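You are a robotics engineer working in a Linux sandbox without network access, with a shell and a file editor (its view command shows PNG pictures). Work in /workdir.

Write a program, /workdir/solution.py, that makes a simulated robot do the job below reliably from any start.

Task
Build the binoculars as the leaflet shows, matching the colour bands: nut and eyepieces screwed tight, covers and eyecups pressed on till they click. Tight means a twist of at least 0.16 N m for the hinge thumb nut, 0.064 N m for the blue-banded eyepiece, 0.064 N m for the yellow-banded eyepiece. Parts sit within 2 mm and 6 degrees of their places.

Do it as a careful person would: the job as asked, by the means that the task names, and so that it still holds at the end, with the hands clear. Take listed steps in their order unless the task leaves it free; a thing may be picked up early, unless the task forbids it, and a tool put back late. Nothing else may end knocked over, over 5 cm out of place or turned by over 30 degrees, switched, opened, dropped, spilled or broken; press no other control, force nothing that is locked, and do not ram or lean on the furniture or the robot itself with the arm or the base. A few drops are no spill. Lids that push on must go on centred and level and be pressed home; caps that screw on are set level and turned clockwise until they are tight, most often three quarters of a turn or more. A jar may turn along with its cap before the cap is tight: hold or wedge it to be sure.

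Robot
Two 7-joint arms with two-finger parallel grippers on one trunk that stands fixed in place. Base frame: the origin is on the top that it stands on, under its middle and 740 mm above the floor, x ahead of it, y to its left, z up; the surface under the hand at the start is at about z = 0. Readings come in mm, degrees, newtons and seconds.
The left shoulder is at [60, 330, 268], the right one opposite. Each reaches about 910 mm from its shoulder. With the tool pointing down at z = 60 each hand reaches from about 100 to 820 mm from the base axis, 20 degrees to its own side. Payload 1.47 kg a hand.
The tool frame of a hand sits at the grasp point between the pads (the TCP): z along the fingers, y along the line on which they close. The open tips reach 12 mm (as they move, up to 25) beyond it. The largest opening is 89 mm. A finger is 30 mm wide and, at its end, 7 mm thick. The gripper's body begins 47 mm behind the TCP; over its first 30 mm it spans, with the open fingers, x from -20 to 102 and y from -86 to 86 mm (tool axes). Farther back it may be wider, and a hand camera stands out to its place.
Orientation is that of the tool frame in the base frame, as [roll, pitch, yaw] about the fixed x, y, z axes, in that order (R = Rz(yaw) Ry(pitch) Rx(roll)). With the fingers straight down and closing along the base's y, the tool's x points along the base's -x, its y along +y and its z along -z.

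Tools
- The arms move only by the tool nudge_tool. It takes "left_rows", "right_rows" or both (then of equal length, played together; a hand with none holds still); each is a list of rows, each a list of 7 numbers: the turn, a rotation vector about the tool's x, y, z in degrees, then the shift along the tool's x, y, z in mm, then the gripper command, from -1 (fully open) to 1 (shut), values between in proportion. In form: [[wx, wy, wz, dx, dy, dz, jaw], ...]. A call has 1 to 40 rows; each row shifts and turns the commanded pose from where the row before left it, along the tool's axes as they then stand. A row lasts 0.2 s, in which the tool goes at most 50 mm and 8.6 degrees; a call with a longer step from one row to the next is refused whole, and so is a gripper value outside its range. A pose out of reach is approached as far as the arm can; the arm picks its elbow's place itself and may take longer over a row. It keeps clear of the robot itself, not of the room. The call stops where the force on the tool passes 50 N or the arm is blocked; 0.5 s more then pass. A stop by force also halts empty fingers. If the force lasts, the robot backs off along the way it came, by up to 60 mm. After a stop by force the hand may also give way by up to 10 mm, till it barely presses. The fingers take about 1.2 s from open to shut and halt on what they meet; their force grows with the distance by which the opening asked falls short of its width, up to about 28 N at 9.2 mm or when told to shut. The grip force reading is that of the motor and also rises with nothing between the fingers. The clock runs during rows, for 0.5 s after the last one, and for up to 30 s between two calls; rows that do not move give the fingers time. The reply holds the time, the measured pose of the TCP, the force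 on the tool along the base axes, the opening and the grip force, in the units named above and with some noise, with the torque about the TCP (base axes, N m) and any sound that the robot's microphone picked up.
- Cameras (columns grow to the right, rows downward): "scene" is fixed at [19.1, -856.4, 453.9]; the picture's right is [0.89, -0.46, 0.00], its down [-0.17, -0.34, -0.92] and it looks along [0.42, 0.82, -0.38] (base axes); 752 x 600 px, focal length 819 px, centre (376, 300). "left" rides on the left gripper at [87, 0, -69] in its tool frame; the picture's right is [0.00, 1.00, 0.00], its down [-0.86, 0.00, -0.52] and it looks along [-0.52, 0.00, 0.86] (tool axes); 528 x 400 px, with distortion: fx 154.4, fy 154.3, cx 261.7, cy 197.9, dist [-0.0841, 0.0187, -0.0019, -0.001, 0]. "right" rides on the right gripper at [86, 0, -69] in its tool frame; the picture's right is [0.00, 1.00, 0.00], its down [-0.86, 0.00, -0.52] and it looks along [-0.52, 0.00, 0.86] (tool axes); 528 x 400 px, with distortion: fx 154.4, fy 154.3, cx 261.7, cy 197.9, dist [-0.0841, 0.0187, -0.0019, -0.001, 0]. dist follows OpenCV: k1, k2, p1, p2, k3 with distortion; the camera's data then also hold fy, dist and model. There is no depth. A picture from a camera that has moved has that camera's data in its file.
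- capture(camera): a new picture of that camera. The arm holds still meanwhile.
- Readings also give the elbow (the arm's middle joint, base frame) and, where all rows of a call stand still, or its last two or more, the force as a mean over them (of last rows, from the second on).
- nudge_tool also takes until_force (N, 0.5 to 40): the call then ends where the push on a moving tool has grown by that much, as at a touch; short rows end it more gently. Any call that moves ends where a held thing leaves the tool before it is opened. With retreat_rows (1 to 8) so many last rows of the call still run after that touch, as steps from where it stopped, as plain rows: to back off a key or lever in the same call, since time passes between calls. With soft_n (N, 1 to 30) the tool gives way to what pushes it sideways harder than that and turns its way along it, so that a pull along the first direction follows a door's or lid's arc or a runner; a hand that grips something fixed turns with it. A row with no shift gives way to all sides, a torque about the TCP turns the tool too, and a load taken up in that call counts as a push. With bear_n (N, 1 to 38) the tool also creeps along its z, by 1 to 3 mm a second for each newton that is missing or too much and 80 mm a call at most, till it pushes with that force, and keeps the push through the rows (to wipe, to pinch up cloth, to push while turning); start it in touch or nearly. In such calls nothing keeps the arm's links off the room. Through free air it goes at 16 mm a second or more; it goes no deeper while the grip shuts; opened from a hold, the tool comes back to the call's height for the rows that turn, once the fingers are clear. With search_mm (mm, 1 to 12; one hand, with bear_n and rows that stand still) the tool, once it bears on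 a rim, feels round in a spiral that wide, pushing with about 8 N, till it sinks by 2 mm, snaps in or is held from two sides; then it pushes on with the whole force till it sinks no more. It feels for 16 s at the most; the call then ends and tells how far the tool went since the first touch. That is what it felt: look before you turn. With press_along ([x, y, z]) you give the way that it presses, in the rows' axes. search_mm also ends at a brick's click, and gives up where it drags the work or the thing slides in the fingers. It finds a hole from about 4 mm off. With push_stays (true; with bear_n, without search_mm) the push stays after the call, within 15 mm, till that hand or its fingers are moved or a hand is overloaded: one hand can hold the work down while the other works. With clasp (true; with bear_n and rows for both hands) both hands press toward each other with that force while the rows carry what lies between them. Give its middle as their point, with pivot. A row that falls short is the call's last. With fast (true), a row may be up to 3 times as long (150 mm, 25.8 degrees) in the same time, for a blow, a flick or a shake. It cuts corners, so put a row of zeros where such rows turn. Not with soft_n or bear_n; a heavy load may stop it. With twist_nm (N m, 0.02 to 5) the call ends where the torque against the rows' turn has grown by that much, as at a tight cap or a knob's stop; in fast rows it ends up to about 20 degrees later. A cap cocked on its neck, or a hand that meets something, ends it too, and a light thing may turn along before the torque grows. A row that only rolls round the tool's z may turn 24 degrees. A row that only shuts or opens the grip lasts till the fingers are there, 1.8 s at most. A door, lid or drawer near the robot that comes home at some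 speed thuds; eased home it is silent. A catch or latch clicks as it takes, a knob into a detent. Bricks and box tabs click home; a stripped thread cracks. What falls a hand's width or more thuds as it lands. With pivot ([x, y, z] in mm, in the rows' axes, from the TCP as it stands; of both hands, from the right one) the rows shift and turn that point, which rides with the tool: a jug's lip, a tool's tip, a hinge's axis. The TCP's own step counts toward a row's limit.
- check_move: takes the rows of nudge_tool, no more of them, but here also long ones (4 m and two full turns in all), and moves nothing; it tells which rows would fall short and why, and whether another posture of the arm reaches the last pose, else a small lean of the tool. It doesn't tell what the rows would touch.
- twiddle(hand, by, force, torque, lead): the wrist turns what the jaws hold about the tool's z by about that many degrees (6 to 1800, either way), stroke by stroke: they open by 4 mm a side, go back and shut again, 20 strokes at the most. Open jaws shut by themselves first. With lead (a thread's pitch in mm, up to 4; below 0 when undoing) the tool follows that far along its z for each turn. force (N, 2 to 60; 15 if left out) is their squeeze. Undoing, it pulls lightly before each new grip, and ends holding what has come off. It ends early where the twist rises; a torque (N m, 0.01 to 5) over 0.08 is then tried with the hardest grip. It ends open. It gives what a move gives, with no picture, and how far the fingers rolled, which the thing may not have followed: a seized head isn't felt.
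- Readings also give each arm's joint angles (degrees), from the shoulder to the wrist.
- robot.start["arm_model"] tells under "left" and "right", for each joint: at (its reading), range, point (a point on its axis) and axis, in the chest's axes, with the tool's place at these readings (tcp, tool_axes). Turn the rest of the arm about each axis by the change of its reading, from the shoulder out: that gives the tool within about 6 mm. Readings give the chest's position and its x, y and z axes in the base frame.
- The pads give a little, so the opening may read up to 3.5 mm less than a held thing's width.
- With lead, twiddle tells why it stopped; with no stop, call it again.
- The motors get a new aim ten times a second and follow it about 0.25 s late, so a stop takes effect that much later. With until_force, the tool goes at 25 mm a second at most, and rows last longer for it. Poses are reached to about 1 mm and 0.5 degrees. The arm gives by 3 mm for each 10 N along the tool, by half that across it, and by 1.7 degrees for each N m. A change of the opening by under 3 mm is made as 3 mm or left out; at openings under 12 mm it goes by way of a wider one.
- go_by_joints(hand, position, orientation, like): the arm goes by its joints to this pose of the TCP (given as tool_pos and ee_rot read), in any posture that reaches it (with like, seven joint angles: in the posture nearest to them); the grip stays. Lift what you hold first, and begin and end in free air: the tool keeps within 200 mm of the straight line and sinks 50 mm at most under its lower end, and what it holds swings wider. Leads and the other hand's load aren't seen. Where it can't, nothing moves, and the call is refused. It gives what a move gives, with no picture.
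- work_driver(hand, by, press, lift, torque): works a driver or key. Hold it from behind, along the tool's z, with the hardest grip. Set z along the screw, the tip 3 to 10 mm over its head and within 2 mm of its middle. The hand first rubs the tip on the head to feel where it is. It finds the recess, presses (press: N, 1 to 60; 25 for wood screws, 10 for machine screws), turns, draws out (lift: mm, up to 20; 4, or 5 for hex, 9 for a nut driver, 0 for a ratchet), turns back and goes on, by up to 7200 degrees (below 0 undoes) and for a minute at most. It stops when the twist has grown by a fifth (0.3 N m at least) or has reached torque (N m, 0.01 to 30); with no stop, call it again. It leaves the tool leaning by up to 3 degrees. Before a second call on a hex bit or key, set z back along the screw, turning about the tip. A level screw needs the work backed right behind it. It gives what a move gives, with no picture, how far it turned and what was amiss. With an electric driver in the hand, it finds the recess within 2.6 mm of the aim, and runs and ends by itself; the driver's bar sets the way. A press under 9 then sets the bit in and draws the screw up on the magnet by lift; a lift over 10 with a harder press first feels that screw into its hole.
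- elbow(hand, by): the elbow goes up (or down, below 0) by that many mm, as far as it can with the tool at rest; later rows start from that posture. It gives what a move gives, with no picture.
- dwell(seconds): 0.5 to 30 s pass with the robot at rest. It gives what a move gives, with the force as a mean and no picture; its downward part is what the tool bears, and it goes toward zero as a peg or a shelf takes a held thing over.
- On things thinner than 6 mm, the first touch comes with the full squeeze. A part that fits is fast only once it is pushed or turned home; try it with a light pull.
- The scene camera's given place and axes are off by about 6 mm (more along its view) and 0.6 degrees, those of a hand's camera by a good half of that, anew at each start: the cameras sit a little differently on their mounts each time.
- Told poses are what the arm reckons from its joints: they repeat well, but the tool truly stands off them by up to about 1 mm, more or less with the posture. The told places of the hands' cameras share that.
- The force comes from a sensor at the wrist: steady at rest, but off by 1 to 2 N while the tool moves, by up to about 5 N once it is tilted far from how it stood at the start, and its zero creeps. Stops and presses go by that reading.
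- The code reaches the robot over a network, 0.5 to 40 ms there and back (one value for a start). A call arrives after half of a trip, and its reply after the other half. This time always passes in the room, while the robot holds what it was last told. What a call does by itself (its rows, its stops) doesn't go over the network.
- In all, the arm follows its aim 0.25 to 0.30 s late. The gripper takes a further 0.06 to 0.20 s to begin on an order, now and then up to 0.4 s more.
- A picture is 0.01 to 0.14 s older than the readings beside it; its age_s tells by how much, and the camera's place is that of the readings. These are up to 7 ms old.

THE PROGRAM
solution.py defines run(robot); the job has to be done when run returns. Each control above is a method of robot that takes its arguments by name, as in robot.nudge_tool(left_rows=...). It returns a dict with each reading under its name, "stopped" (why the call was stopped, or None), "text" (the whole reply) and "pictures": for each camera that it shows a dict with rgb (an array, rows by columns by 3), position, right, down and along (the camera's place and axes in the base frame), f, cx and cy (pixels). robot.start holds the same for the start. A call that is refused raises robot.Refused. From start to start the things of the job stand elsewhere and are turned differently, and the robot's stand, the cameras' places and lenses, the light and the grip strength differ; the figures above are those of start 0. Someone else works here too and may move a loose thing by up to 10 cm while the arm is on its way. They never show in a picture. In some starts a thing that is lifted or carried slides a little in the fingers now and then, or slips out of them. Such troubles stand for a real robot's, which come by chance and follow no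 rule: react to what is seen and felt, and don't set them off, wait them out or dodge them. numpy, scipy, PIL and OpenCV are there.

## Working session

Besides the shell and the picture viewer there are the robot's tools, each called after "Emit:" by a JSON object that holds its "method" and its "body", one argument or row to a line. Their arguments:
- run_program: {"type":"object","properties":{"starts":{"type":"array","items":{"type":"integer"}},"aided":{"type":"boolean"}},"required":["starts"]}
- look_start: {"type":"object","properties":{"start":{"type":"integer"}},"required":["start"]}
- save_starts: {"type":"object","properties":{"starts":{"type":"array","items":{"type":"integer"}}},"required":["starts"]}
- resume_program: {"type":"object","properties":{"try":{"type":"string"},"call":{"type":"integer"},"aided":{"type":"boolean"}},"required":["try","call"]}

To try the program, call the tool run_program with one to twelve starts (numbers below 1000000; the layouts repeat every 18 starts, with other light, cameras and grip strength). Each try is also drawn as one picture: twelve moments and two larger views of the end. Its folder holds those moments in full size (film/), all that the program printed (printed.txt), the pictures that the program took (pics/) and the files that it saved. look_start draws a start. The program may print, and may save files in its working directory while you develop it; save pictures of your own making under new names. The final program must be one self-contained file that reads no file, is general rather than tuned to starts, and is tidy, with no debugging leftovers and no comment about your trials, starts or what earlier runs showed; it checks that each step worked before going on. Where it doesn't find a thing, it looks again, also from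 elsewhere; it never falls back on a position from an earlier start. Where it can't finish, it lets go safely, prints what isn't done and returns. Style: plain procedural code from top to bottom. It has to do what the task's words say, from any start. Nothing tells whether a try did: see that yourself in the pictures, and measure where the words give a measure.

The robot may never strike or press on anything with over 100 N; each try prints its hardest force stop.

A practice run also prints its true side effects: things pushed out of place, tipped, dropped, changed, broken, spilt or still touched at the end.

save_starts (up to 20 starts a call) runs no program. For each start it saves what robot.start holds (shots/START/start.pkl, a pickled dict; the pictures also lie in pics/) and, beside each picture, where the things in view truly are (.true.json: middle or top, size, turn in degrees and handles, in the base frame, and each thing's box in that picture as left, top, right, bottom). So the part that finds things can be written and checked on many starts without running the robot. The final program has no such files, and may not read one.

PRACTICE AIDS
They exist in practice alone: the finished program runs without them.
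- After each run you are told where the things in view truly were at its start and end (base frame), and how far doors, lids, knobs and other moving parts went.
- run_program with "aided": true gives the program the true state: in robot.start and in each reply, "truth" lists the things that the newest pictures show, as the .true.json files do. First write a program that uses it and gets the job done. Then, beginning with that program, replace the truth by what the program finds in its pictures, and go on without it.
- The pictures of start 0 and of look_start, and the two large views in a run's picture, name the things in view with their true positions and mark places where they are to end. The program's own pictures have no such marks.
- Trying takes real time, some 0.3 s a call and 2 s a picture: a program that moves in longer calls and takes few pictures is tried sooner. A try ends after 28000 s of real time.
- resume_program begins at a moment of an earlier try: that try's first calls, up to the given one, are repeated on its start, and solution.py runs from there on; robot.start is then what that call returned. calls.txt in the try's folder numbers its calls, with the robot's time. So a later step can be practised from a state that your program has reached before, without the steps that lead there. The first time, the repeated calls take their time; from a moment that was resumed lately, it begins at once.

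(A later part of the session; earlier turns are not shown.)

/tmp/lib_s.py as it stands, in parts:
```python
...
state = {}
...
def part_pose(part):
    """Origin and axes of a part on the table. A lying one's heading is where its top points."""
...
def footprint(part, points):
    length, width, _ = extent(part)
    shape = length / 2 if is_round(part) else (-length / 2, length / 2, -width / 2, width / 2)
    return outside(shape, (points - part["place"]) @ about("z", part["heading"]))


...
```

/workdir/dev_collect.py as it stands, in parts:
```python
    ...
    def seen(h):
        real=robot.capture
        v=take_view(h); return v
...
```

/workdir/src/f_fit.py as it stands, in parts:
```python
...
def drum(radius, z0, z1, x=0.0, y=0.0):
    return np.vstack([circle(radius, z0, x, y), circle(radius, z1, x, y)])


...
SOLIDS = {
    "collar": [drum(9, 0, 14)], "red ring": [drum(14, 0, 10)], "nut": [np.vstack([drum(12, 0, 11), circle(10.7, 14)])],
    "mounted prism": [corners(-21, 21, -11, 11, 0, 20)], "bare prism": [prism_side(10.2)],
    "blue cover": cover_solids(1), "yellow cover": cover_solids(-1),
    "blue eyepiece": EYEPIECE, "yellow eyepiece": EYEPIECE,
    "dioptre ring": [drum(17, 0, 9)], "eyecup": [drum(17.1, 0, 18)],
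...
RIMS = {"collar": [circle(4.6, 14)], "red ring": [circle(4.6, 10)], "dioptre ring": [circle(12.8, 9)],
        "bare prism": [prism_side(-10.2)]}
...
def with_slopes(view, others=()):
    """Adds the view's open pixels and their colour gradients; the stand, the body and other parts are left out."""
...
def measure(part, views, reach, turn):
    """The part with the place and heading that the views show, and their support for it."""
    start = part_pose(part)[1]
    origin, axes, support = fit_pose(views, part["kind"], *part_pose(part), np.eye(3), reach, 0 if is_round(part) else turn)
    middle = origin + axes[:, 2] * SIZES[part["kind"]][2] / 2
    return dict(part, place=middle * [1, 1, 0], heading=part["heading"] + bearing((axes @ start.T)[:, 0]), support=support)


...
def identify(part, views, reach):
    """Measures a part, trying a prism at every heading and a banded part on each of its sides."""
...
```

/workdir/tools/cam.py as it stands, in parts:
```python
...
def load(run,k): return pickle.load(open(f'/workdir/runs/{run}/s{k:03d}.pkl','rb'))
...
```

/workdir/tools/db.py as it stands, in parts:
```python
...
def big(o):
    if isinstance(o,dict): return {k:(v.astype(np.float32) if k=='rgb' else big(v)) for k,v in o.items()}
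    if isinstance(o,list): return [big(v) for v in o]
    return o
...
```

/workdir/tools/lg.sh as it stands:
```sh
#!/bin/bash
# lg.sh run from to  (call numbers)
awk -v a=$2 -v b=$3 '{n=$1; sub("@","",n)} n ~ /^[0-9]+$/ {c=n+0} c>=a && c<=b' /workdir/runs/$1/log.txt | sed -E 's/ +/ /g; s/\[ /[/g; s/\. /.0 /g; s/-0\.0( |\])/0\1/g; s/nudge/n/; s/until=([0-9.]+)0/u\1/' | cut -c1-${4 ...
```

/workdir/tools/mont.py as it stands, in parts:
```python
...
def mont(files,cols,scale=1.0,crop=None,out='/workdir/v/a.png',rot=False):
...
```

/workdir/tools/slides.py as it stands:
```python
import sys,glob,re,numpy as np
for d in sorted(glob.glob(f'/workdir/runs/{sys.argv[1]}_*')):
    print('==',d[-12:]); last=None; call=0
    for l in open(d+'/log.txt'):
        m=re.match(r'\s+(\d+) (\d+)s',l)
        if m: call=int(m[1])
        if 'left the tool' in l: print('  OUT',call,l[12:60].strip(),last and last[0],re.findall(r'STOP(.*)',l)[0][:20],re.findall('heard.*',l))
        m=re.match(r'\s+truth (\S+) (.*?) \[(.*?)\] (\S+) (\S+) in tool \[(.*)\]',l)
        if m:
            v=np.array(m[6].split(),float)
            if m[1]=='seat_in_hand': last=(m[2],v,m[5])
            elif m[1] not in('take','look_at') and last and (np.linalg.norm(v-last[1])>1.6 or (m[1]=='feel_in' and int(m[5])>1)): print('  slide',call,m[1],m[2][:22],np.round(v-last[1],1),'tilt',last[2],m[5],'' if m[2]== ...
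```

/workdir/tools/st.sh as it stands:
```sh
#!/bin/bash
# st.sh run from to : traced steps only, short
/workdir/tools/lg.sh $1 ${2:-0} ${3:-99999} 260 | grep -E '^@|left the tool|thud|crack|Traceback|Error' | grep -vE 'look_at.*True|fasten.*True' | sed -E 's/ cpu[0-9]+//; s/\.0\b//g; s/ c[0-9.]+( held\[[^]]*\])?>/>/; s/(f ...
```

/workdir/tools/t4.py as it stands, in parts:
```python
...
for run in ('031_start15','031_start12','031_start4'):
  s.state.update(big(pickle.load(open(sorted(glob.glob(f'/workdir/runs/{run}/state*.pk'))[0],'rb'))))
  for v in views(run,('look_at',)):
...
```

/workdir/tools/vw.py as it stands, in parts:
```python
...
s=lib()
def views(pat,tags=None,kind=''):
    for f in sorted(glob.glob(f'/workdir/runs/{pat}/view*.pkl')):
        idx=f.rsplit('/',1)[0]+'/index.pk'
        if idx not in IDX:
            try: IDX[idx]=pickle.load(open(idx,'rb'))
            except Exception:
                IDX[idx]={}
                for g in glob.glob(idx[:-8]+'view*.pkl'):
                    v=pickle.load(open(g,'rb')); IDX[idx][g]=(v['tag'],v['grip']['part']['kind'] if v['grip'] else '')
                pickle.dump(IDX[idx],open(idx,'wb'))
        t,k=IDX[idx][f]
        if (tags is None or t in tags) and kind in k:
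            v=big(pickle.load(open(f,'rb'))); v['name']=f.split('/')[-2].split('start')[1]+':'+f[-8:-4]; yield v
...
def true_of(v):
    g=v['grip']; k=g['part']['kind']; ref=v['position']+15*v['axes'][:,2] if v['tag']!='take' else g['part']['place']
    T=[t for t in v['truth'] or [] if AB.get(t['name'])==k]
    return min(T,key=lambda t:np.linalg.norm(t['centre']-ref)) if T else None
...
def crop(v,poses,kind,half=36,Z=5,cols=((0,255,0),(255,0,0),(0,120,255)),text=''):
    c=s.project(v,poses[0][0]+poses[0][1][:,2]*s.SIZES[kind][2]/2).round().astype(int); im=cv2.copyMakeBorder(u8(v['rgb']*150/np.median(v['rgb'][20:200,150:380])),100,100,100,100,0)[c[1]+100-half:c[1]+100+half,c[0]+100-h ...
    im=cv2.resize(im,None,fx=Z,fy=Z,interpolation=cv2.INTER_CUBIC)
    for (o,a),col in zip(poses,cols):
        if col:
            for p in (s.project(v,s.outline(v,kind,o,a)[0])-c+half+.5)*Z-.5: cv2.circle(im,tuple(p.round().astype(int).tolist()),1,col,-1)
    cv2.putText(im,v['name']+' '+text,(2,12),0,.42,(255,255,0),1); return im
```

```bash
cd /workdir
cat /tmp/fit1.out; for s in 205 207; do echo == $s; tools/st.sh 032_start$s 0 9999 130 | grep -v "calibrate\|get_bear" | sed -n '8,24p'; done; python3 tools/slides.py 032 | grep -v "let_go hinge thumb" | cut -c1-120
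```

```text
5 blue eyepiece 407.0 -160.0 [0.22 0.21] 90 0.71
8 red ring 228.0 -17.0 [ -4.57 -14.33] 0 0.0
14 bare prism 374.0 98.0 [  9.75 -10.58] -21 0.0
15 bare prism 339.0 93.0 [-0.62 -0.35] 8 0.3
16 dioptre ring 263.0 -17.0 [-3.46 13.89] 0 0.0
17 collar 260.0 -54.0 [14.26  6.65] 0 0.0
17.507801294326782
collar           fit [0.87 0.98] sup [0.   0.68 0.76] bias [0.33 0.   0.  ] err [1.09 2.06] [0. 0.]
red ring         fit [0.98 0.99] sup [0.   0.67 0.72] bias [-0.01  0.16  0.  ] err [0.67 1.53] [0. 0.]
mounted prism    fit [0.84 0.94] sup [0.51 0.63 0.72] bias [ 0.45  0.24 -0.21] err [0.87 1.6 ] [0.39 0.88]
bare prism       fit [0.83 0.94] sup [0.   0.33 0.5 ] bias [-0.17  0.13 -0.2 ] err [0.96 2.27] [1.44 6.72]
dioptre ring     fit [0.79 0.9 ] sup [0.   0.71 0.82] bias [-0.07 -0.06  0.  ] err [0.78 1.53] [0. 0.]
nut              fit [0.84 0.92] sup [0.46 0.57 0.64] bias [-0.05  0.09  0.  ] err [0.69 1.77] [0. 0.]
blue cover       fit [0.86 0.93] sup [0.48 0.53 0.61] bias [ 0.05  0.06 -0.14] err [0.76 1.17] [0.4  0.67]
blue eyepiece    fit [0.85 0.95] sup [0.63 0.68 0.75] bias [ 0.31 -0.48 -0.36] err [0.72 1.14] [0.6  1.43]
eyecup           fit [0.97 0.99] sup [0.7  0.74 0.78] bias [-0.23 -0.    0.  ] err [0.72 1.57] [0. 0.]
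yellow cover     fit [0.85 0.93] sup [0.51 0.54 0.59] bias [-0.    0.34 -0.09] err [0.82 1.43] [0.36 0.81]
yellow eyepiece  fit [0.88 0.92] sup [0.65 0.71 0.73] bias [ 0.02  0.06 -0.39] err [0.5  1.19] [0.61 1.06]
== 205
@85 204s feel_in -> True
@88 207s do_step red ring [0 0 86.] 105 -> True
@90 213s choose <right seat nut [320.9 139.6] 0 spec[45 0 0 2.5 0 ]>
@100 230s take -> True
@105 241s feel_in -> True
@110 252s screw_tight -> False
@110 252s fasten -> False
@116 264s take_back -> False
@147 320s take_stock [14] -> None
@199 354s choose <right move nut [-44.9 -338.9] 0 spec[180 -30 -12 7 7.]>
@201 361s look_at -> False
@233 424s take_stock [14] -> None
@234 424s choose <left seat nut [362.2 609.5] 0 spec[75 0 0 2.5 0 ]>
@237 459s look_at -> False
@268 519s take_stock [14] -> None
@270 553s choose <left seat nut [393.7 609.3] 0 spec[60 0 0 2.5 0 ]>
@273 558s look_at -> False
== 207
@90 223s put_down -> True
@91 223s choose <left seat red ring [460 300.] 26 spec[30 0 0 1.5 0 ]>
@101 234s take -> True
@106 248s feel_in -> True
@109 251s do_step red ring [0 0 86.] 105 -> True
@110 251s choose <left seat nut [251.9 -138.4] 0 spec[180 0 0 2.5 0 ]>
@120 266s take -> True
@129 285s feel_in -> True
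@134 297s screw_tight -> False
@134 297s fasten -> False
@140 308s take_back -> False
@171 370s take_stock [14] -> None
@199 404s choose <left move nut [101.5 -213.5] 0 spec[30 -30 0 7 0.]>
@211 429s take -> False
@242 489s take_stock [14] -> None
@258 524s choose <left move nut [102.7 -215.5] 0 spec[30 -30 0 1.5 0 ]>
@270 549s take -> False
== 032_start202
  slide 176 let_go mounted prism [0.5 1.6 0.1] tilt 0 0 
  OUT 340 6s r nudge4 [314.7  -4.6 161.3] [41.   0.5 -0.4] blue-banded prism cover  stopped in row 4 (r []
  slide 515 let_go blue-banded eyepiece [-2.5  0.3  2.4] tilt 0 0 
  OUT 836 98s l nudge1 [ 327.3 -229.5   28.8] [-0.1 -0.  - dioptre ring  stopped in row 1 (l []
  OUT 972 90s r nudge1 [223.9  95.8  28.9] [164.9  -0. dioptre ring  stopped in row 1 (r []
== 032_start203
  slide 443 let_go blue-banded eyepiece [-0.1  0.7  1.7] tilt 0 0 
  OUT 734 12s r nudge1 [ 386.7 -363.6   28. ] [30.1 -0. rubber eyecup  stopped in row 1 (r []
  OUT 736 14s r nudge3 [ 386.8 -363.1   43.1] [30.1  0.2 - rubber eyecup  stopped in row 3 (r []
  slide 917 feel_in rubber eyecup [-0.8  1.9 -1. ] tilt 0 0 
  slide 930 let_go rubber eyecup [-0.7  1.2 -0.9] tilt 0 0 
  OUT 945 06s r nudge4 [ 303.9 -136.9  213.9] [-90.   -0.1 rubber eyecup  stopped in row 4 (r []
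== 032_start204
  OUT 586 0s r nudge4 [263.8  44.2 159.2] [41.1  0.2  0.3] blue-banded prism cover  stopped in row 4 (r []
  OUT 904 30s r nudge4 [264.7 -47.7 161. ] [138.9  -0.1 yellow-banded prism cover  stopped in row 4 (r ['heard: pop']
  OUT 1326 263s l nudge1 [377.5  24.6  29.1] [-59.9  -0.2 dioptre ring  stopped in row 1 (l []
== 032_start205
  slide 102 feel_in hinge thumb nut [ 0.1 -0.2 -3.1] tilt 0 0 
== 032_start206
== 032_start207
== 032_start209
  OUT 457 8s l nudge4 [265.1 -95.  162.2] [-41.   -0.    0 yellow-banded prism cover  stopped in row 4 (l []
  OUT 730 61s l nudge4 [254.5 -12.7 210. ] [-89.7   0.1 rubber eyecup  stopped in row 4 (l ['heard: snap']
== 032_start211
  OUT 964 90s r nudge4 [304.5  13.9 211.5] [-90.1  -0. rubber eyecup  stopped in row 4 (r ['heard: snap']
== 032_start212
  slide 177 feel_in mounted prism [-1.3 -1.  -0.1] tilt 0 0 
  slide 182 let_go mounted prism [-1.6 -0.8  0.1] tilt 0 0 
== 032_start213
  slide 425 feel_in mounted prism [1.7 0.  0. ] tilt 0 0 
  slide 631 let_go blue-banded prism cove [ 2.8 -0.2  3.3] tilt 90 93 
  slide 807 let_go blue-banded prism cove [12.1 -0.2 25.5] tilt 90 124 
  slide 943 let_go blue-banded prism cove [-2.9  0.3  1. ] tilt 139 135 
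== 032_start214
  slide 139 feel_in hinge thumb nut [0.9 1.7 0.1] tilt 0 0 
  slide 218 feel_in mounted prism [0.6 2.  0.1] tilt 0 0 
  slide 223 let_go mounted prism [ 0.5  2.3 -0.1] tilt 0 1 
  slide 284 let_go bare prism [ 0.6  1.7 -0.1] tilt 1 20 
== 032_start215
  slide 324 feel_in blue-banded prism cove [ 0.7 -0.1  3.2] tilt 0 0 
  slide 333 let_go blue-banded prism cove [0.4 0.  3.7] tilt 0 0 
  OUT 345 9s l nudge4 [315.4  96.8 160.7] [41.1 -0.  -0.2] blue-banded prism cover  stopped in row 4 (l ['heard: pop']
  OUT 361 1s r nudge36 [ 395.9 -213.8  102.6] [81.2 47.1 - yellow-banded prism cover  stopped in row 29 ( []
  slide 621 feel_in yellow-banded prism co [0.3 0.2 3.1] tilt 139 143 
  slide 662 let_go yellow-banded prism co [0.4 0.9 3.7] tilt 139 143 
  slide 678 feel_in yellow-banded prism co [ 0.2 -0.7 -0.1] tilt 139 139 
  slide 735 feel_in yellow-banded prism co [ 0.   1.  -0.1] tilt 139 139 
```

```bash
cd /workdir; tools/lg.sh 032_start205 99 111 150; echo; tools/lg.sh 032_start207 119 135 150
```

```text
 99 230s r n1 [316.3 135.1 27.5] [44.9 0 0.1] F [-0.2 0.1 0.3] M [0.0, -0.05, 0.02] gap 23.7 
 truth seat_in_hand hinge thumb nut [321.0, 140.0, 7.0] -63.0 0 in tool [6.8 -0.1 20.5]
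@100 230s take <right seat nut [316.3 135.0 ] 0 spec[45.0 0.0 0.0 2.5 0.0 ] c0.4 held[-0.1 0.0 27.6]> -> True cpu0
 101 231s r n3 [316.4 134.5 42.4] [44.9 0 0.1] F [-0.4 0.0 0.0 ] M [0.01, -0.07, 0.01] gap 23.7 
 102 237s r n26 [215.8 -0.4 146.4] [-150.1 -0.2 -0.2] F [-0.3 -0.1 -0.1] M [0.02, -0.05, 0.02] gap 23.7 q [41 -15 24 146 8 48 -152] 
 truth feel_in hinge thumb nut [210.0, -4.0, 129.0] 102.0 0 in tool [6.9 -0.3 17.4]
 104 238s r n3 u4.0 [215.9 -0.1 136.7] [-150.1 -0.2 -0.2] F [-0.3 -0.1 0.0 ] M [0.03, -0.06, 0.01] gap 23.7 
 105 241s r n10 u2.5 [216.1 -0.3 129.9] [-150.1 -0.2 -0.2] F [-0.3 0.1 0.8] M [0.02, -0.03, 0.02] gap 23.7 STOP stopped in row 10 (right hand): the fo
@105 241s feel_in <right seat nut [316.3 135.0 ] 0 spec[45.0 0.0 0.0 2.5 0.0 ] c0.4 held[-0.1 0.0 27.6]> [215.6 0.0 130.8] [-150.2 0 0.0 ] 1.70 -> Tru
 106 246s r n24 twist=0.08 [215.8 -0.2 129.9] [-78.1 0.1 -0.1] F [0.1 0.0 0.4] M [0.0, 0.01, 0.01] gap 23.7 
 107 247s r n1 [215.8 -0.2 129.8] [-78.1 0.1 -0.1] F [0.0 0.0 0.3] M [0.01, 0.0, 0.01] gap 33.6 
 108 250s r n13 [216.0 0.0 129.9] [-176.5 -0.1 -0.1] F [-0.2 0.1 0.1] M [0.0, -0.04, 0.01] gap 33.6 q [40 -13 24 147 7 45 -124] 
 109 251s r n1 [216.0 0.1 130.0 ] [-176.7 -0.1 -0.1] F [-0.3 -0.1 0.2] M [0.03, -0.05, 0.01] gap 33.6 
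 110 252s r n1 [216.1 0.2 129.5] [-176.7 -0.1 -0.1] F [-0.1 0.1 1.9] M [0.01, -0.02, 0.02] gap 0.0 
@110 252s screw_tight <right seat nut [316.3 135.0 ] 0 spec[45.0 0.0 0.0 2.5 0.0 ] c0.4 held[-0.1 0.0 27.6]> 0.02 -> False cpu0
@110 252s fasten <right seat nut [316.3 135.0 ] 0 spec[45.0 0.0 0.0 2.5 0.0 ] c0.4 held[-0.1 0.0 27.6]> [0.0 0.0 103.3] 0.02 -> False cpu0
 111 254s r n1 [215.8 -0.1 129.1] [-176.7 -0.1 -0.1] F [-0.3 0.0 0.3] M [0.01, -0.04, 0.01] gap 36.1 

 119 266s l n1 [257.7 -139.1 27.9] [180.0 0.1 -0.1] F [0.1 0.5 0.2] M [-0.05, 0.0, 0.0] gap 23.6 
 truth seat_in_hand hinge thumb nut [251.0, -139.0, 7.0] 136.0 0 in tool [6.7 0.1 20.9]
@120 266s take <left seat nut [257.7 -139.1] 0 spec[180.0 0.0 0.0 2.5 0.0 ] c1.5 held[0 0 27.7]> -> True cpu0
 121 267s l n3 [257.5 -138.6 42.8] [180.0 0.1 -0.1] F [0.3 0.2 0.0 ] M [-0.03, 0.04, -0.01] gap 23.6 
 122 276s l n40 [316.1 -49.7 146.9] [89.0 -0.2 0.0 ] F [0.3 0.1 0.1] M [-0.02, 0.04, -0.01] gap 23.6 q [42 4 14 127 -1 49 146] 
 truth feel_in hinge thumb nut [316.0, -44.0, 126.0] 45.0 0 in tool [5.8 -0.2 20.9]
 124 277s l n3 u4.0 [316.2 -50.0 136.7] [89.0 -0.1 0.0 ] F [0.1 0.5 0.1] M [-0.07, 0.01, 0.0] gap 23.6 
 125 279s l n10 u2.5 [316.7 -50.1 133.1] [89.0 -0.2 0.0 ] F [0.1 0.2 0.7] M [-0.03, 0.0, -0.01] gap 23.6 STOP stopped in row 7 (left hand): the force 
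 126 280s l n4 [317.6 -49.1 136.1] [89.5 0.3 0.2] F [0.0 0.1 -0.2] M [-0.02, 0.0, 0.0] gap 23.6 
 127 282s l n9 u2.5 [317.7 -49.0 133.0 ] [89.5 0.4 0.2] F [0.1 0.1 0.6] M [-0.01, 0.04, -0.01] gap 23.6 STOP stopped in row 6 (left hand): the force o
 128 283s l n4 [316.3 -49.6 135.2] [89.0 -0.1 0.0 ] F [0.4 0.0 0.2] M [0.0, 0.06, -0.01] gap 23.6 
 129 285s l n9 u2.5 [316.7 -49.0 132.9] [89.0 -0.1 0.0 ] F [-0.1 0.2 0.5] M [0.0, 0.01, 0.0] gap 23.6 STOP stopped in row 6 (left hand): the force on 
@129 285s feel_in <left seat nut [257.7 -139.1] 0 spec[180.0 0.0 0.0 2.5 0.0 ] c1.5 held[0 0 27.7]> [316.5 -49.5 131.2] [89.1 0 0.0 ] 1.70 -> True cpu
 130 290s l n24 twist=0.08 [316.5 -48.9 132.8] [160.9 -0.3 0.4] F [0.2 0.4 0.5] M [-0.04, 0.01, -0.01] gap 23.6 
 131 292s l n1 [316.5 -49.0 132.8] [160.9 -0.3 0.4] F [0.2 0.4 0.4] M [-0.05, 0.03, -0.01] gap 32.9 
 132 295s l n13 [315.8 -49.5 132.9] [86.6 -0.1 -0.2] F [0.0 0.5 0.3] M [-0.07, 0.0, -0.01] gap 32.9 q [40 5 16 128 -2 47 144] 
 133 296s l n1 [317.2 -48.7 132.9] [86.5 -0.1 -0.1] F [0.2 0.4 0.1] M [-0.05, 0.02, -0.01] gap 32.9 
 134 297s l n1 [317.2 -48.7 132.8] [86.5 -0.1 -0.1] F [0.1 0.4 0.1] M [-0.06, 0.02, -0.01] gap 0.0 
@134 297s screw_tight <left seat nut [257.7 -139.1] 0 spec[180.0 0.0 0.0 2.5 0.0 ] c1.5 held[0 0 27.7]> -0.01 -> False cpu0
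@134 297s fasten <left seat nut [257.7 -139.1] 0 spec[180.0 0.0 0.0 2.5 0.0 ] c1.5 held[0 0 27.7]> [0.0 0.0 103.3] -0.01 -> False cpu0
 135 298s l n1 [317.2 -48.8 132.8] [86.5 -0.1 -0.1] F [0.1 0.3 0.2] M [-0.04, 0.02, -0.01] gap 35.9 
```

```bash
cd /workdir/tools; cat > t5.py <<'E'
from vw import *
import sys
kind=sys.argv[1]; pat=sys.argv[2]; n=int(sys.argv[3]) if len(sys.argv)>3 else 16
ims=[]; seen=set()
for v in views(pat,('take',),kind):
    r=v['name'].split(':')[0]
    if r in seen or not v['truth']: continue
    t=true_of(v)
    if not t or t['tilt']>5: continue
    seen.add(r); p=dict(v['grip']['part'],place=np.array(t['centre'])*[1,1,0])
    ims.append(crop(v,[s.part_pose(p),s.part_pose(v['grip']['part'])],kind,half=32,Z=4,cols=(None,(255,0,0)),text=str(((v['grip']['part']['place']-p['place'])@v['axes'])[:2].round(1))))
mont(ims[:n],6)
E
python3 t5.py nut '032*' 12
```

```text
(no output)
```

View /workdir/v/a.png

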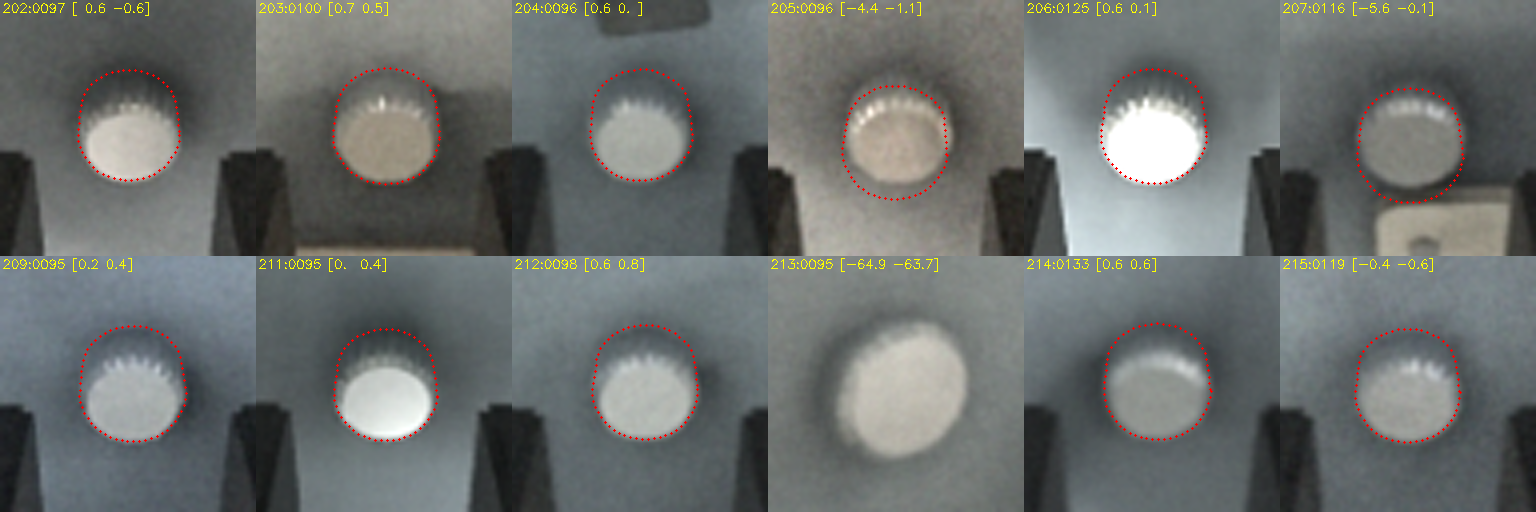

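```bash
cd /workdir/tools; cat > pairs.py <<'E'
from vw import *
def pairs(pat,kind=''):
    out=[]
    for d in sorted(glob.glob(f'/workdir/runs/{pat}')):
        run=d.split('/')[-1]; st=sorted(glob.glob(d+'/state*.pk'))
        if not st: continue
        S0=big(pickle.load(open(st[0],'rb'))); last=None
        for v in views(run,('look_at','take'),kind):
            if v['tag']=='look_at': last=v
            elif last is not None and v['truth'] and true_of(v) and np.linalg.norm(true_of(v)['centre'][:2]-v['grip']['part']['place'][:2])<15: out.append((S0,last,v))
    return out
def prep(S0,a,b):
    s.state.update(S0); s.state['fitted']=[]; p=a['grip']['part']
    for v in (a,b):
        if 'slopes' not in v: s.with_slopes(v,[o for o in v['parts'] if np.linalg.norm(o['place']-p['place'])>.01 and s.footprint(o,p['place'])<90])
    return p
def errs(P):
    E=[]
    for S0,a,b in P:
        p=prep(S0,a,b); m=s.identify(p,[a],20); m2=s.measure(m,[a,b],2.5,4); t=true_of(b)
        E.append(np.r_[((m2['place']-t['centre'])*[1,1,0]@b['axes'])[:2],m['support'],m2['support']])
    return np.array(E)
def report(name,P):
    E=errs(P); n=np.hypot(*E[:,:2].T)
    print(name,len(P),'bias',np.median(E[:,:2],0),'sd',E[n<3,:2].std(0),'max %.1f'%n.max(),'sup',np.percentile(E[:,2],[0,50]),'bad',[(P[i][2]['name'],E[i,:2].round(1).tolist()) for i in np.where(n>1.9)[0]])
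E
cat > t6.py <<'E'
from pairs import *
P=pairs('03[12]*','nut'); c=s.circle
for name,sol,rim in (('old',[np.vstack([s.drum(12,0,11),c(10.7,14)])],[]),('top10.7',[c(10.7,14)],[]),('top11.2',[c(11.2,14)],[]),('cap',[np.vstack([c(12,11),c(10.7,14)])],[]),('cap12',[np.vstack([c(11.8,12),c(10.7,14)])],[]),('cap9',[np.vstack([c(11.8,9.5),c(10.7,14)])],[]),
   ('cap+top',[np.vstack([c(11.8,10.5),c(10.7,14)])],[c(10.7,14)]),('all+top',[np.vstack([s.drum(12,0,11),c(10.7,14)])],[c(10.7,14)])):
    s.SOLIDS['nut']=sol; s.RIMS['nut']=rim; report(name,P)
E
python3 t6.py
```

```text
old 31 bias [ 0.06 -0.15] sd [0.53 0.63] max 6.1 sup [0.4 0.5] bad [('205:0096', [-4.4, -1.1]), ('207:0116', [-5.6, -0.1]), ('207:0206', [-5.1, 3.4]), ('207:0265', [-5.0, -1.3]), ('207:0327', [-5.9, -0.7]), ('207:0437', [-4.2, -1.7]), ('207:0506', [-5.8, 1.6]), ('207:0603', [-5.2, -0.5])]
top10.7 31 bias [ 0.49 -0.09] sd [0.89 0.56] max 6.4 sup [0.49 0.71] bad [('10:0097', [2.0, -0.2]), ('205:0096', [2.3, -0.4]), ('207:0206', [-6.4, -0.8]), ('207:0265', [-2.0, -0.4]), ('207:0327', [-5.2, 0.6]), ('207:0437', [-3.3, 1.7]), ('207:0506', [-5.1, -2.7]), ('207:0603', [-5.4, 2.9]), ('214:0133', [2.3, 0.6])]
top11.2 31 bias [ 0.61 -0.06] sd [0.91 0.58] max 6.5 sup [0.49 0.68] bad [('10:0097', [2.2, -0.2]), ('205:0096', [2.4, -0.2]), ('207:0206', [-6.4, -0.8]), ('207:0265', [-2.0, -1.0]), ('207:0327', [-4.6, -0.3]), ('207:0437', [-1.1, 3.3]), ('207:0506', [-4.8, 0.5]), ('207:0603', [-5.7, 3.2]), ('214:0133', [2.2, 0.6])]
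cap 31 bias [-0.36 -0.05] sd [0.7  0.57] max 5.7 sup [0.47 0.63] bad [('2:0098', [-1.4, -1.7]), ('207:0206', [-4.8, 3.0]), ('207:0265', [-4.6, -1.0]), ('207:0327', [-4.6, -0.1]), ('207:0437', [-3.0, -1.4]), ('207:0506', [-4.4, 1.0]), ('207:0603', [-4.4, -0.3])]
cap12 31 bias [-0.08 -0.01] sd [0.7  0.58] max 5.0 sup [0.47 0.65] bad [('2:0098', [-1.1, -1.8]), ('207:0206', [-4.2, 2.8]), ('207:0265', [-4.0, -1.0]), ('207:0327', [-3.8, -0.2]), ('207:0437', [-3.1, 3.5]), ('207:0506', [-3.6, 1.0]), ('207:0603', [-3.4, -0.2])]
cap9 31 bias [-0.61 -0.02] sd [0.66 0.57] max 6.2 sup [0.47 0.63] bad [('2:0098', [-1.6, -1.8]), ('207:0206', [-5.5, 2.8]), ('207:0265', [-3.5, -1.1]), ('207:0327', [-5.4, -0.2]), ('207:0437', [-3.7, -1.3]), ('207:0506', [-5.2, 1.0]), ('207:0603', [-5.0, -0.2])]
cap+top 31 bias [-0.03  0.02] sd [0.84 0.59] max 5.8 sup [0.49 0.67] bad [('2:0098', [-1.0, -1.7]), ('207:0206', [-5.2, 2.4]), ('207:0265', [-2.3, -1.2]), ('207:0327', [-4.6, -0.1]), ('207:0437', [-3.1, -1.3]), ('207:0506', [-4.5, 0.7]), ('207:0603', [-4.4, 0.4])]
all+top 31 bias [ 0.52 -0.08] sd [0.61 0.59] max 6.1 sup [0.45 0.58] bad [('205:0096', [2.2, -0.5]), ('207:0206', [-5.4, 2.9]), ('207:0265', [-4.7, -1.1]), ('207:0327', [-6.1, -0.5]), ('207:0437', [-3.7, -1.5]), ('207:0506', [-5.2, 1.1]), ('207:0603', [-4.9, -0.1]), ('213:0136', [3.1, -0.7])]
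```

```bash
cd /workdir; for s in 206 212 214; do echo == $s; tools/st.sh 032_start$s 0 9999 130 | grep -v "calibrate\|get_bear\|take -> True\|feel_in -> True" | awk '/do_step.*True/{n=NR} {a[NR]=$0} END{for(i=n;i<=NR&&i<n+16;i++)print a[i]}'; done
```

```text
== 206
@226 454s do_step mounted prism [-1.2 35.8 63 ] 89 -> True
@227 454s choose <left move mounted prism [112.7 17.5] 27 spec[0 15 28 10 0.]>
@238 472s take -> False
@270 534s take_stock [14] -> None
@272 569s choose <left move mounted prism [108 27.7] 26 spec[0 15 28 1.5 0 ]>
@283 590s take -> False
@315 657s take_stock [14] -> None
@316 657s choose <right move mounted prism [103.8 35.5] 27 spec[0 -15 -28 10 -7.]>
@327 702s take -> False
@359 721s take_stock [14] -> None
@364 758s choose <left seat mounted prism [352.1 207.7] 58 spec[90 0 0 10.5 -6 ]>
@367 765s look_at -> False
@399 829s take_stock [14] -> None
@402 867s choose <left move mounted prism [109 27.8] 26 spec[0 15 28 10 7.]>
@413 888s take -> False
@445 954s take_stock [14] -> None
== 212
@249 514s do_step bare prism [9 45.8 83 ] 88 -> True
@249 514s choose None
@281 583s take_stock [14] -> None
@281 583s choose None
@312 666s take_stock [14] -> None
@312 666s choose None
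@344 758s take_stock [14] -> None
@344 758s choose None
@375 843s take_stock [14] -> None
@375 843s choose None
@408 939s take_stock [14] -> None
@408 939s choose None
@439 1022s take_stock [14] -> None
@439 1022s choose None
@439 1022s do_step bare prism [9 -45.8 83 ] 88 -> False
== 214
@312 596s do_step bare prism [9 -45.8 83 ] 88 -> True
@370 608s choose <left move blue cover [98.1 208.7] 153 spec[180 -30 12 30 0]>
@381 628s take -> False
@412 687s take_stock [14] -> None
@472 687s choose None
@503 776s take_stock [14] -> None
@564 807s choose None
@595 873s take_stock [14] -> None
@656 905s choose None
@687 972s take_stock [14] -> None
@748 1003s choose None
@779 1069s take_stock [14] -> None
@840 1098s choose None
@871 1162s take_stock [14] -> None
@932 1190s choose None
@932 1190s do_step blue cover [0 46 59.2] 104 -> False
```

```bash
cd /workdir; tools/lg.sh 032_start206 233 238 165; tools/lg.sh 032_start206 280 282 165; tools/lg.sh 032_start206 324 326 165; echo; tools/lg.sh 032_start214 312 370 330 | grep SHORT | sed -E 's/row [0-9, ]+ \(/(/; s/short by.*degrees;//' | cut -c1-130 | sort | uniq -c | sort -rn | head -5;  tools/lg.sh 032_start214 374 381 165; tools/st.sh 032_start204 0 9999 130 | grep -A14 "do_step bare prism \[9 -45" | grep -v "take -> True"
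```

```text
 234 466s l n4 u4.0 [118.3 10.4 63.0 ] [26.5 15.2 28.1] F [1.0 0.8 0.0 ] M [-0.1, 0.12, 0.07] gap 34.0 
 235 467s l n6 u4.0 [118.5 10.1 47.1] [26.5 15.2 28.1] F [0.8 0.8 0.0 ] M [-0.09, 0.1, 0.07] gap 34.0 
 236 469s l n1 [118.4 10.2 47.0 ] [26.5 15.2 28.1] F [0.9 0.7 0.0 ] M [-0.09, 0.1, 0.06] gap 0.0 
 237 470s l n1 [118.5 10.3 46.9] [26.5 15.2 28.1] F [0.8 1.0 0.1] M [-0.14, 0.1, 0.06] gap 34.0 
 238 472s l n5 [118.5 -17.7 93.8] [26.5 15.1 28.1] F [0.9 1.0 -0.1] M [-0.12, 0.1, 0.06] gap 34.0 
@238 472s take <left move mounted prism [113.1 17.5] 26 spec[0.0 15.0 28.0 10.0 0.] c4.6> -> False cpu0
 280 585s l n9 u4.0 [113.1 20.3 39.0 ] [25.9 14.9 28.1] F [0.6 0.9 -0.3] M [-0.1, 0.07, 0.04] gap 34.0 
 281 586s l n1 [116.0 15.9 43.6] [26.1 14.7 27.7] F [5.1 -3.6 10.0 ] M [-0.16, 0.18, 0.11] gap 0.0 
 282 588s l n1 [115.7 15.5 44.2] [26.1 14.7 27.7] F [0.8 1.2 0.0 ] M [-0.15, 0.1, 0.05] gap 34.0 
 324 698s r n6 u4.0 [91.6 39.8 46.6] [27.7 -15.0 -27.9] F [0.2 -0.1 1.0 ] M [0.1, 0.03, 0.0] gap 34.3 
 325 699s r n1 [91.7 39.7 46.5] [27.2 -15.0 -28.0 ] F [0.2 0.1 1.1] M [0.07, 0.02, 0.0] gap 0.0 
 326 700s r n1 [91.8 39.3 46.7] [27.2 -15.0 -27.9] F [0.2 -0.1 1.0 ] M [0.1, 0.03, 0.0] gap 34.0 

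      9  SHORT right (row 9: the arm would meet the other arm;  another posture of the arm reaches the last pose)
      8  SHORT right (row 15: the arm would meet the other arm;  another posture of the arm reaches the last pose)
      7  SHORT right (row 17: the arm would meet the other arm;  another posture of the arm reaches the last pose)
      6  SHORT right (row 9: the arm would meet the other arm;  no clear posture reaches the last pose from here; it does with the tool tu
      6  SHORT right (row 7: the arm would meet the other arm;  another posture of the arm reaches the last pose)
 374 619s l n4 [95.8 205.5 104.7] [-26.4 -30.0 12.2] F [1.1 -0.2 0.2] M [0.03, 0.12, 0.08] gap 70.8 
 375 620s l n1 u4.0 [96.0 206.5 109.1] [-26.4 -29.9 12.1] F [0.7 -0.1 0.5] M [0.0, 0.07, 0.05] gap 70.8 
 truth take blue-banded prism cover [99.0, 209.0, 29.0] 176.0 90 in tool [41.3 10.9 67.9]
 measured <blue cover [97.3 209.4] 154 fit0.88 sup0.50 lying0>
 377 621s l n4 u4.0 [96.1 206.1 97.0 ] [-25.9 -29.9 12.2] F [1.0 -0.1 0.4] M [0.0, 0.1, 0.07] gap 70.8 
 378 624s l n12 u4.0 [96.3 206.2 63.3] [-25.9 -29.9 12.2] F [1.0 0.0 0.3] M [0.01, 0.11, 0.07] gap 70.8 
 379 626s l n1 [96.2 206.2 63.3] [-25.9 -29.9 12.2] F [1.4 -0.4 0.9] M [0.02, 0.1, 0.07] gap 62.5 
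 380 627s l n1 [96.2 206.2 63.2] [-25.9 -29.9 12.2] F [1.0 -0.1 0.4] M [0.0, 0.09, 0.07] gap 70.8 
 381 628s l n5 [115.5 184.9 109.9] [-25.9 -29.9 12.1] F [0.8 -0.3 0.4] M [0.02, 0.08, 0.05] gap 70.8 
@381 628s take <left move blue cover [97.3 209.4] 154 spec[180 -30 12 30 0] c4.0> -> False cpu0
@258 515s do_step bare prism [9 -45.8 83 ] 88 -> True
@319 522s choose None
@350 592s take_stock [14] -> None
@410 592s choose None
@441 683s take_stock [14] -> None
@479 716s choose <right move blue cover [76.4 176.3] 239 spec[0 -15 0 30 0]>
@501 762s put_down -> True
@502 762s choose <right stand blue cover [400 -120.] 62 spec[0 -30 0 13 -3]>
@520 792s put_down -> True
@527 799s choose <right move blue cover [160 180.] -11 spec[180 0 0 30 0]>
@548 837s put_down -> True
@549 837s choose <right seat blue cover [400 -120.] -148 spec[90 0 0 21 0]>
```

```bash
cd /workdir; grep -n "passed\|50 N\|blocked" runs/032_start202/log.txt | sed -E 's/ +/ /g' | cut -c1-230 | head -4; tools/st.sh 032_start202 800 9999 130 | grep -v "feel_in -> True" | head -30;  tools/lg.sh 032_start202 834 838 150; tools/lg.sh 032_start203 732 737 150 | grep -v truth;  tools/lg.sh 032_start209 706 731 130 | grep -v "truth\|@"
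```

```text
691: 577 1119s r nudge38 [386.9 163.9 98.1] [-34.4 62.8 0.6] F [ 1.1 -1.1 0.3] M [0.11, 0.05, 0.08] gap 35.6 q [102 57 -38 82 -29 73 122] STOP stopped in row 5 (left hand): the force on the tool passed its limit a
694: 580 1125s l nudge13 [356.1 146.2 103.4] [-121.9 -0.5 -3.4] F [ 2.6 -3.7 2.5] M [0.2, 0.12, 0.02] gap 87.6 q [101 -24 -70 147 -30 50 -66] STOP stopped in row 7 (right hand): the force on the tool passed its limit 
695: 582 1128s l nudge16 [367.4 168.4 91.3] [-121.1 0.2 -3.6] F [ 2.2 -0.8 -0.6] M [0.13, 0.09, -0.1] gap 88.8 q [ 125 -109 -72 141 -85 118 -36] STOP stopped in row 4 (right hand): the arm was blocked (hand on the other 
696: 584 1129s l nudge9 [365.6 171.3 92.1] [-121.8 0.4 -3.2] F [-1.9 -4. -4.2] M [0.43, -0.16, 0.02] gap 88.8 q [ 124 -109 -72 142 -85 117 -37] STOP stopped in row 3 (left hand): the arm was blocked (arm near the other 
@826 1580s take_stock [14] -> None
@827 1580s choose <left seat eyecup [327.2 -230.2] 0 spec[0 0 0 4 0]>
 836 1598s l n1 [327.3 -229.5 28.8] [-0.1 0 -0.1] STOP stopped in row 1 (left hand): the held thing left the tool; the comman
@838 1600s take -> False
@871 1671s take_stock [14] -> None
@873 1683s choose <right seat eyecup [223.8 97 ] 0 spec[105 0 0 4 0]>
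@884 1703s take -> False
@916 1769s take_stock [14] -> None
@917 1769s choose <left seat eyecup [327.2 -230.1] 0 spec[60 0 0 4 0]>
@928 1790s take -> False
@961 1860s take_stock [14] -> None
@963 1872s choose <right seat eyecup [224.1 97.3] 0 spec[165 0 0 4 0]>
 972 1890s r n1 [223.9 95.8 28.9] [164.9 0 0 ] STOP stopped in row 1 (right hand): the held thing left the tool; the comma
@974 1892s take -> False
@1006 1960s take_stock [14] -> None
@1008 1972s choose <left seat eyecup [327.3 -229.9] 0 spec[240 0 0 4 0]>
@1020 1993s take -> False
@1053 2061s take_stock [14] -> None
@1055 2072s choose <right seat eyecup [223.9 96.5] 0 spec[345 0 0 4 0]>
@1066 2091s take -> False
@1066 2091s do_step eyecup [-11 36 141.] 146 -> False
 834 1594s l n3 u4.0 [326.8 -229.4 48.0 ] [-0.1 -0.1 0.0 ] F [-0.1 -0.8 -1.3] M [0.12, -0.01, -0.01] gap 46.4 
 835 1596s l n7 u4.0 [327.3 -229.5 28.8] [-0.1 -0.1 -0.1] F [-0.2 -0.9 -1.4] M [0.13, -0.02, -0.01] gap 46.4 
 836 1598s l n1 [327.3 -229.5 28.8] [-0.1 0 -0.1] F [-0.1 -1.0 -1.1] M [0.12, -0.03, -0.01] gap 30.4 STOP stopped in row 1 (left hand): the held thing
 837 1599s l n1 [327.3 -229.5 28.8] [-0.1 0 -0.1] F [-0.3 -0.8 -1.3] M [0.12, -0.03, -0.01] gap 47.2 
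 838 1600s l n5 [326.8 -229.6 84.0 ] [-0.1 0 -0.1] F [-0.3 -0.6 -1.6] M [0.1, -0.03, -0.02] gap 47.2 
@838 1600s take <left seat eyecup [326.6 -229.5] 0 spec[0 0 0 4 0] c0.4> -> False cpu0
 732 1408s r n3 u4.0 [387.4 -363.8 48.3] [30.1 0.1 0.0 ] F [-0.1 -0.5 0.5] M [0.07, -0.03, 0.01] gap 46.7 
 733 1410s r n7 u4.0 [386.7 -363.7 28.0 ] [30.1 0 0.0 ] F [0.3 -0.4 0.3] M [0.07, 0.04, 0.01] gap 46.7 
 734 1412s r n1 [386.7 -363.6 28.0 ] [30.1 0 0.0 ] F [0.0 -0.4 0.6] M [0.06, 0.01, 0.01] gap 30.7 STOP stopped in row 1 (right hand): the held thing l
@735 1412s take <right seat eyecup [386.4 -363.5] 0 spec[30 0 0 4 0] c0.4 held[-0.2 0 28.4]> -> True cpu0
 736 1414s r n3 [386.8 -363.1 43.1] [30.1 0.2 -0.1] F [0.2 -0.2 0.5] M [0.03, 0.03, 0.01] gap 29.9 STOP stopped in row 3 (right hand): the held thing 
 737 1417s r n15 [249.8 -659.0 320.3] [-60.0 -0.3 0.0 ] F [0.1 -0.2 0.2] M [0.04, 0.02, 0.01] gap 29.6 q [-114 -28 43 120 19 82 -18] 
 706 1329s l n4 u4.0 [114.4 -131.2 48.0 ] [165.2 -0.2 0.2] F [0.0 0.4 0.1] M [-0.04, 0.01, 0.0] gap 46.5 
 707 1331s l n7 u4.0 [114.4 -130.7 28.6] [165.2 -0.1 0.1] F [-0.4 0.5 -0.2] M [-0.06, -0.05, 0.01] gap 46.5 
 708 1332s l n1 [114.9 -130.9 28.8] [165.2 0 -0.1] F [0.4 0.1 0.4] M [-0.02, -0.04, -0.01] gap 30.7 
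 710 1333s l n3 [115.2 -131.0 43.7] [165.2 0 -0.1] F [0.0 0.4 -0.6] M [-0.05, 0.01, 0.0] gap 30.7 
 711 1337s l n19 [255.4 -13.9 188.6] [-90.2 -0.1 -0.1] F [-0.2 0.3 -0.3] M [-0.03, -0.02, 0.0] gap 30.7 q [6 -18 51 135 17 58 -43]
 713 1339s l n3 u4.0 [254.5 -13.5 178.3] [-90.2 -0.2 -0.2] F [0.2 0.5 -0.1] M [-0.06, 0.04, 0.0] gap 30.7 
 714 1341s l n13 u2.5 [254.7 -13.9 169.6] [-89.7 -0.1 -0.1] F [0.0 0.5 0.1] M [-0.06, 0.0, 0.0] gap 33.7 STOP stopped in row 11 (l
 715 1342s l n2 [255.1 -14.0 169.5] [-89.8 0 -0.1] F [-1.2 0.5 4.3] M [-0.06, 0.06, 0.01] gap 33.7 
 716 1343s l n2 [255.2 -14.3 169.5] [-89.8 -0.1 -0.1] F [-2.0 2.5 7.1] M [0.04, 0.09, 0.0] gap 33.7 
 718 1345s l n1 [255.0 -14.1 169.5] [-89.8 -0.1 -0.1] F [0.2 0.3 -0.1] M [-0.05, 0.05, 0.0] gap 47.2 
 719 1346s l n5 [254.6 -13.2 221.2] [-89.7 -0.1 -0.1] F [0.0 0.4 -0.2] M [-0.05, 0.02, -0.01] gap 47.2 
 720 1348s l n4 [254.6 -13.1 212.7] [-90.3 -0.1 -0.1] F [-0.1 0.4 0.1] M [-0.05, 0.0, 0.0] gap 47.2 
 721 1349s l n1 [254.6 -13.1 212.7] [-90.3 -0.1 -0.1] F [-0.4 0.2 0.1] M [-0.03, -0.05, 0.0] gap 24.4 
 722 1352s l n13 u4.0 [254.7 -13.4 187.8] [-90.3 -0.1 -0.1] F [-0.2 0.5 -0.4] M [-0.06, -0.03, 0.0] gap 24.4 
 723 1354s l n11 u2.5 [254.6 -14.1 183.9] [-90.3 -0.2 -0.2] F [-0.5 0.4 0.4] M [-0.02, -0.06, 0.0] gap 24.4 STOP stopped in row 6 
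 724 1355s l n2 [254.9 -14.4 183.9] [-90.3 -0.2 -0.1] F [-1.3 1.6 4.9] M [0.02, 0.01, 0.0] gap 24.4 
 725 1356s l n2 [254.9 -14.4 183.8] [-89.8 -0.1 -0.1] F [-2.1 3.0 9.5] M [0.07, 0.1, -0.01] gap 24.4 
 726 1357s l n2 [254.9 -14.4 183.7] [-89.8 0.1 0.0 ] F [-2.3 2.9 12.7] M [0.02, 0.1, 0.0] gap 24.8 
 727 1358s l n2 [255.1 -14.5 183.6] [-89.8 0 0.0 ] F [-3.4 4.1 17.3] M [0.13, 0.18, -0.01] gap 25.1 
 728 1359s l n2 [255.1 -14.6 183.6] [-89.7 0.1 0.1] F [-3.2 4.9 21.0 ] M [0.15, 0.15, -0.01] gap 25.1 heard: pop
 729 1360s l n2 [255.2 -14.1 182.6] [-89.8 0 0.0 ] F [-4.5 5.3 24.1] M [0.21, 0.29, 0.0] gap 25.1 heard: snap
 730 1361s l n4 [254.5 -12.7 210.0 ] [-89.7 0.1 0.1] F [0.1 0.6 -0.3] M [-0.08, 0.03, 0.0] gap 23.8 STOP stopped in row 4 (left ha
 731 1362s l n5 [255.6 -13.8 228.0 ] [-89.7 0.1 0.1] F [-0.1 0.3 0.1] M [-0.03, -0.01, -0.01] gap 24.1 
```

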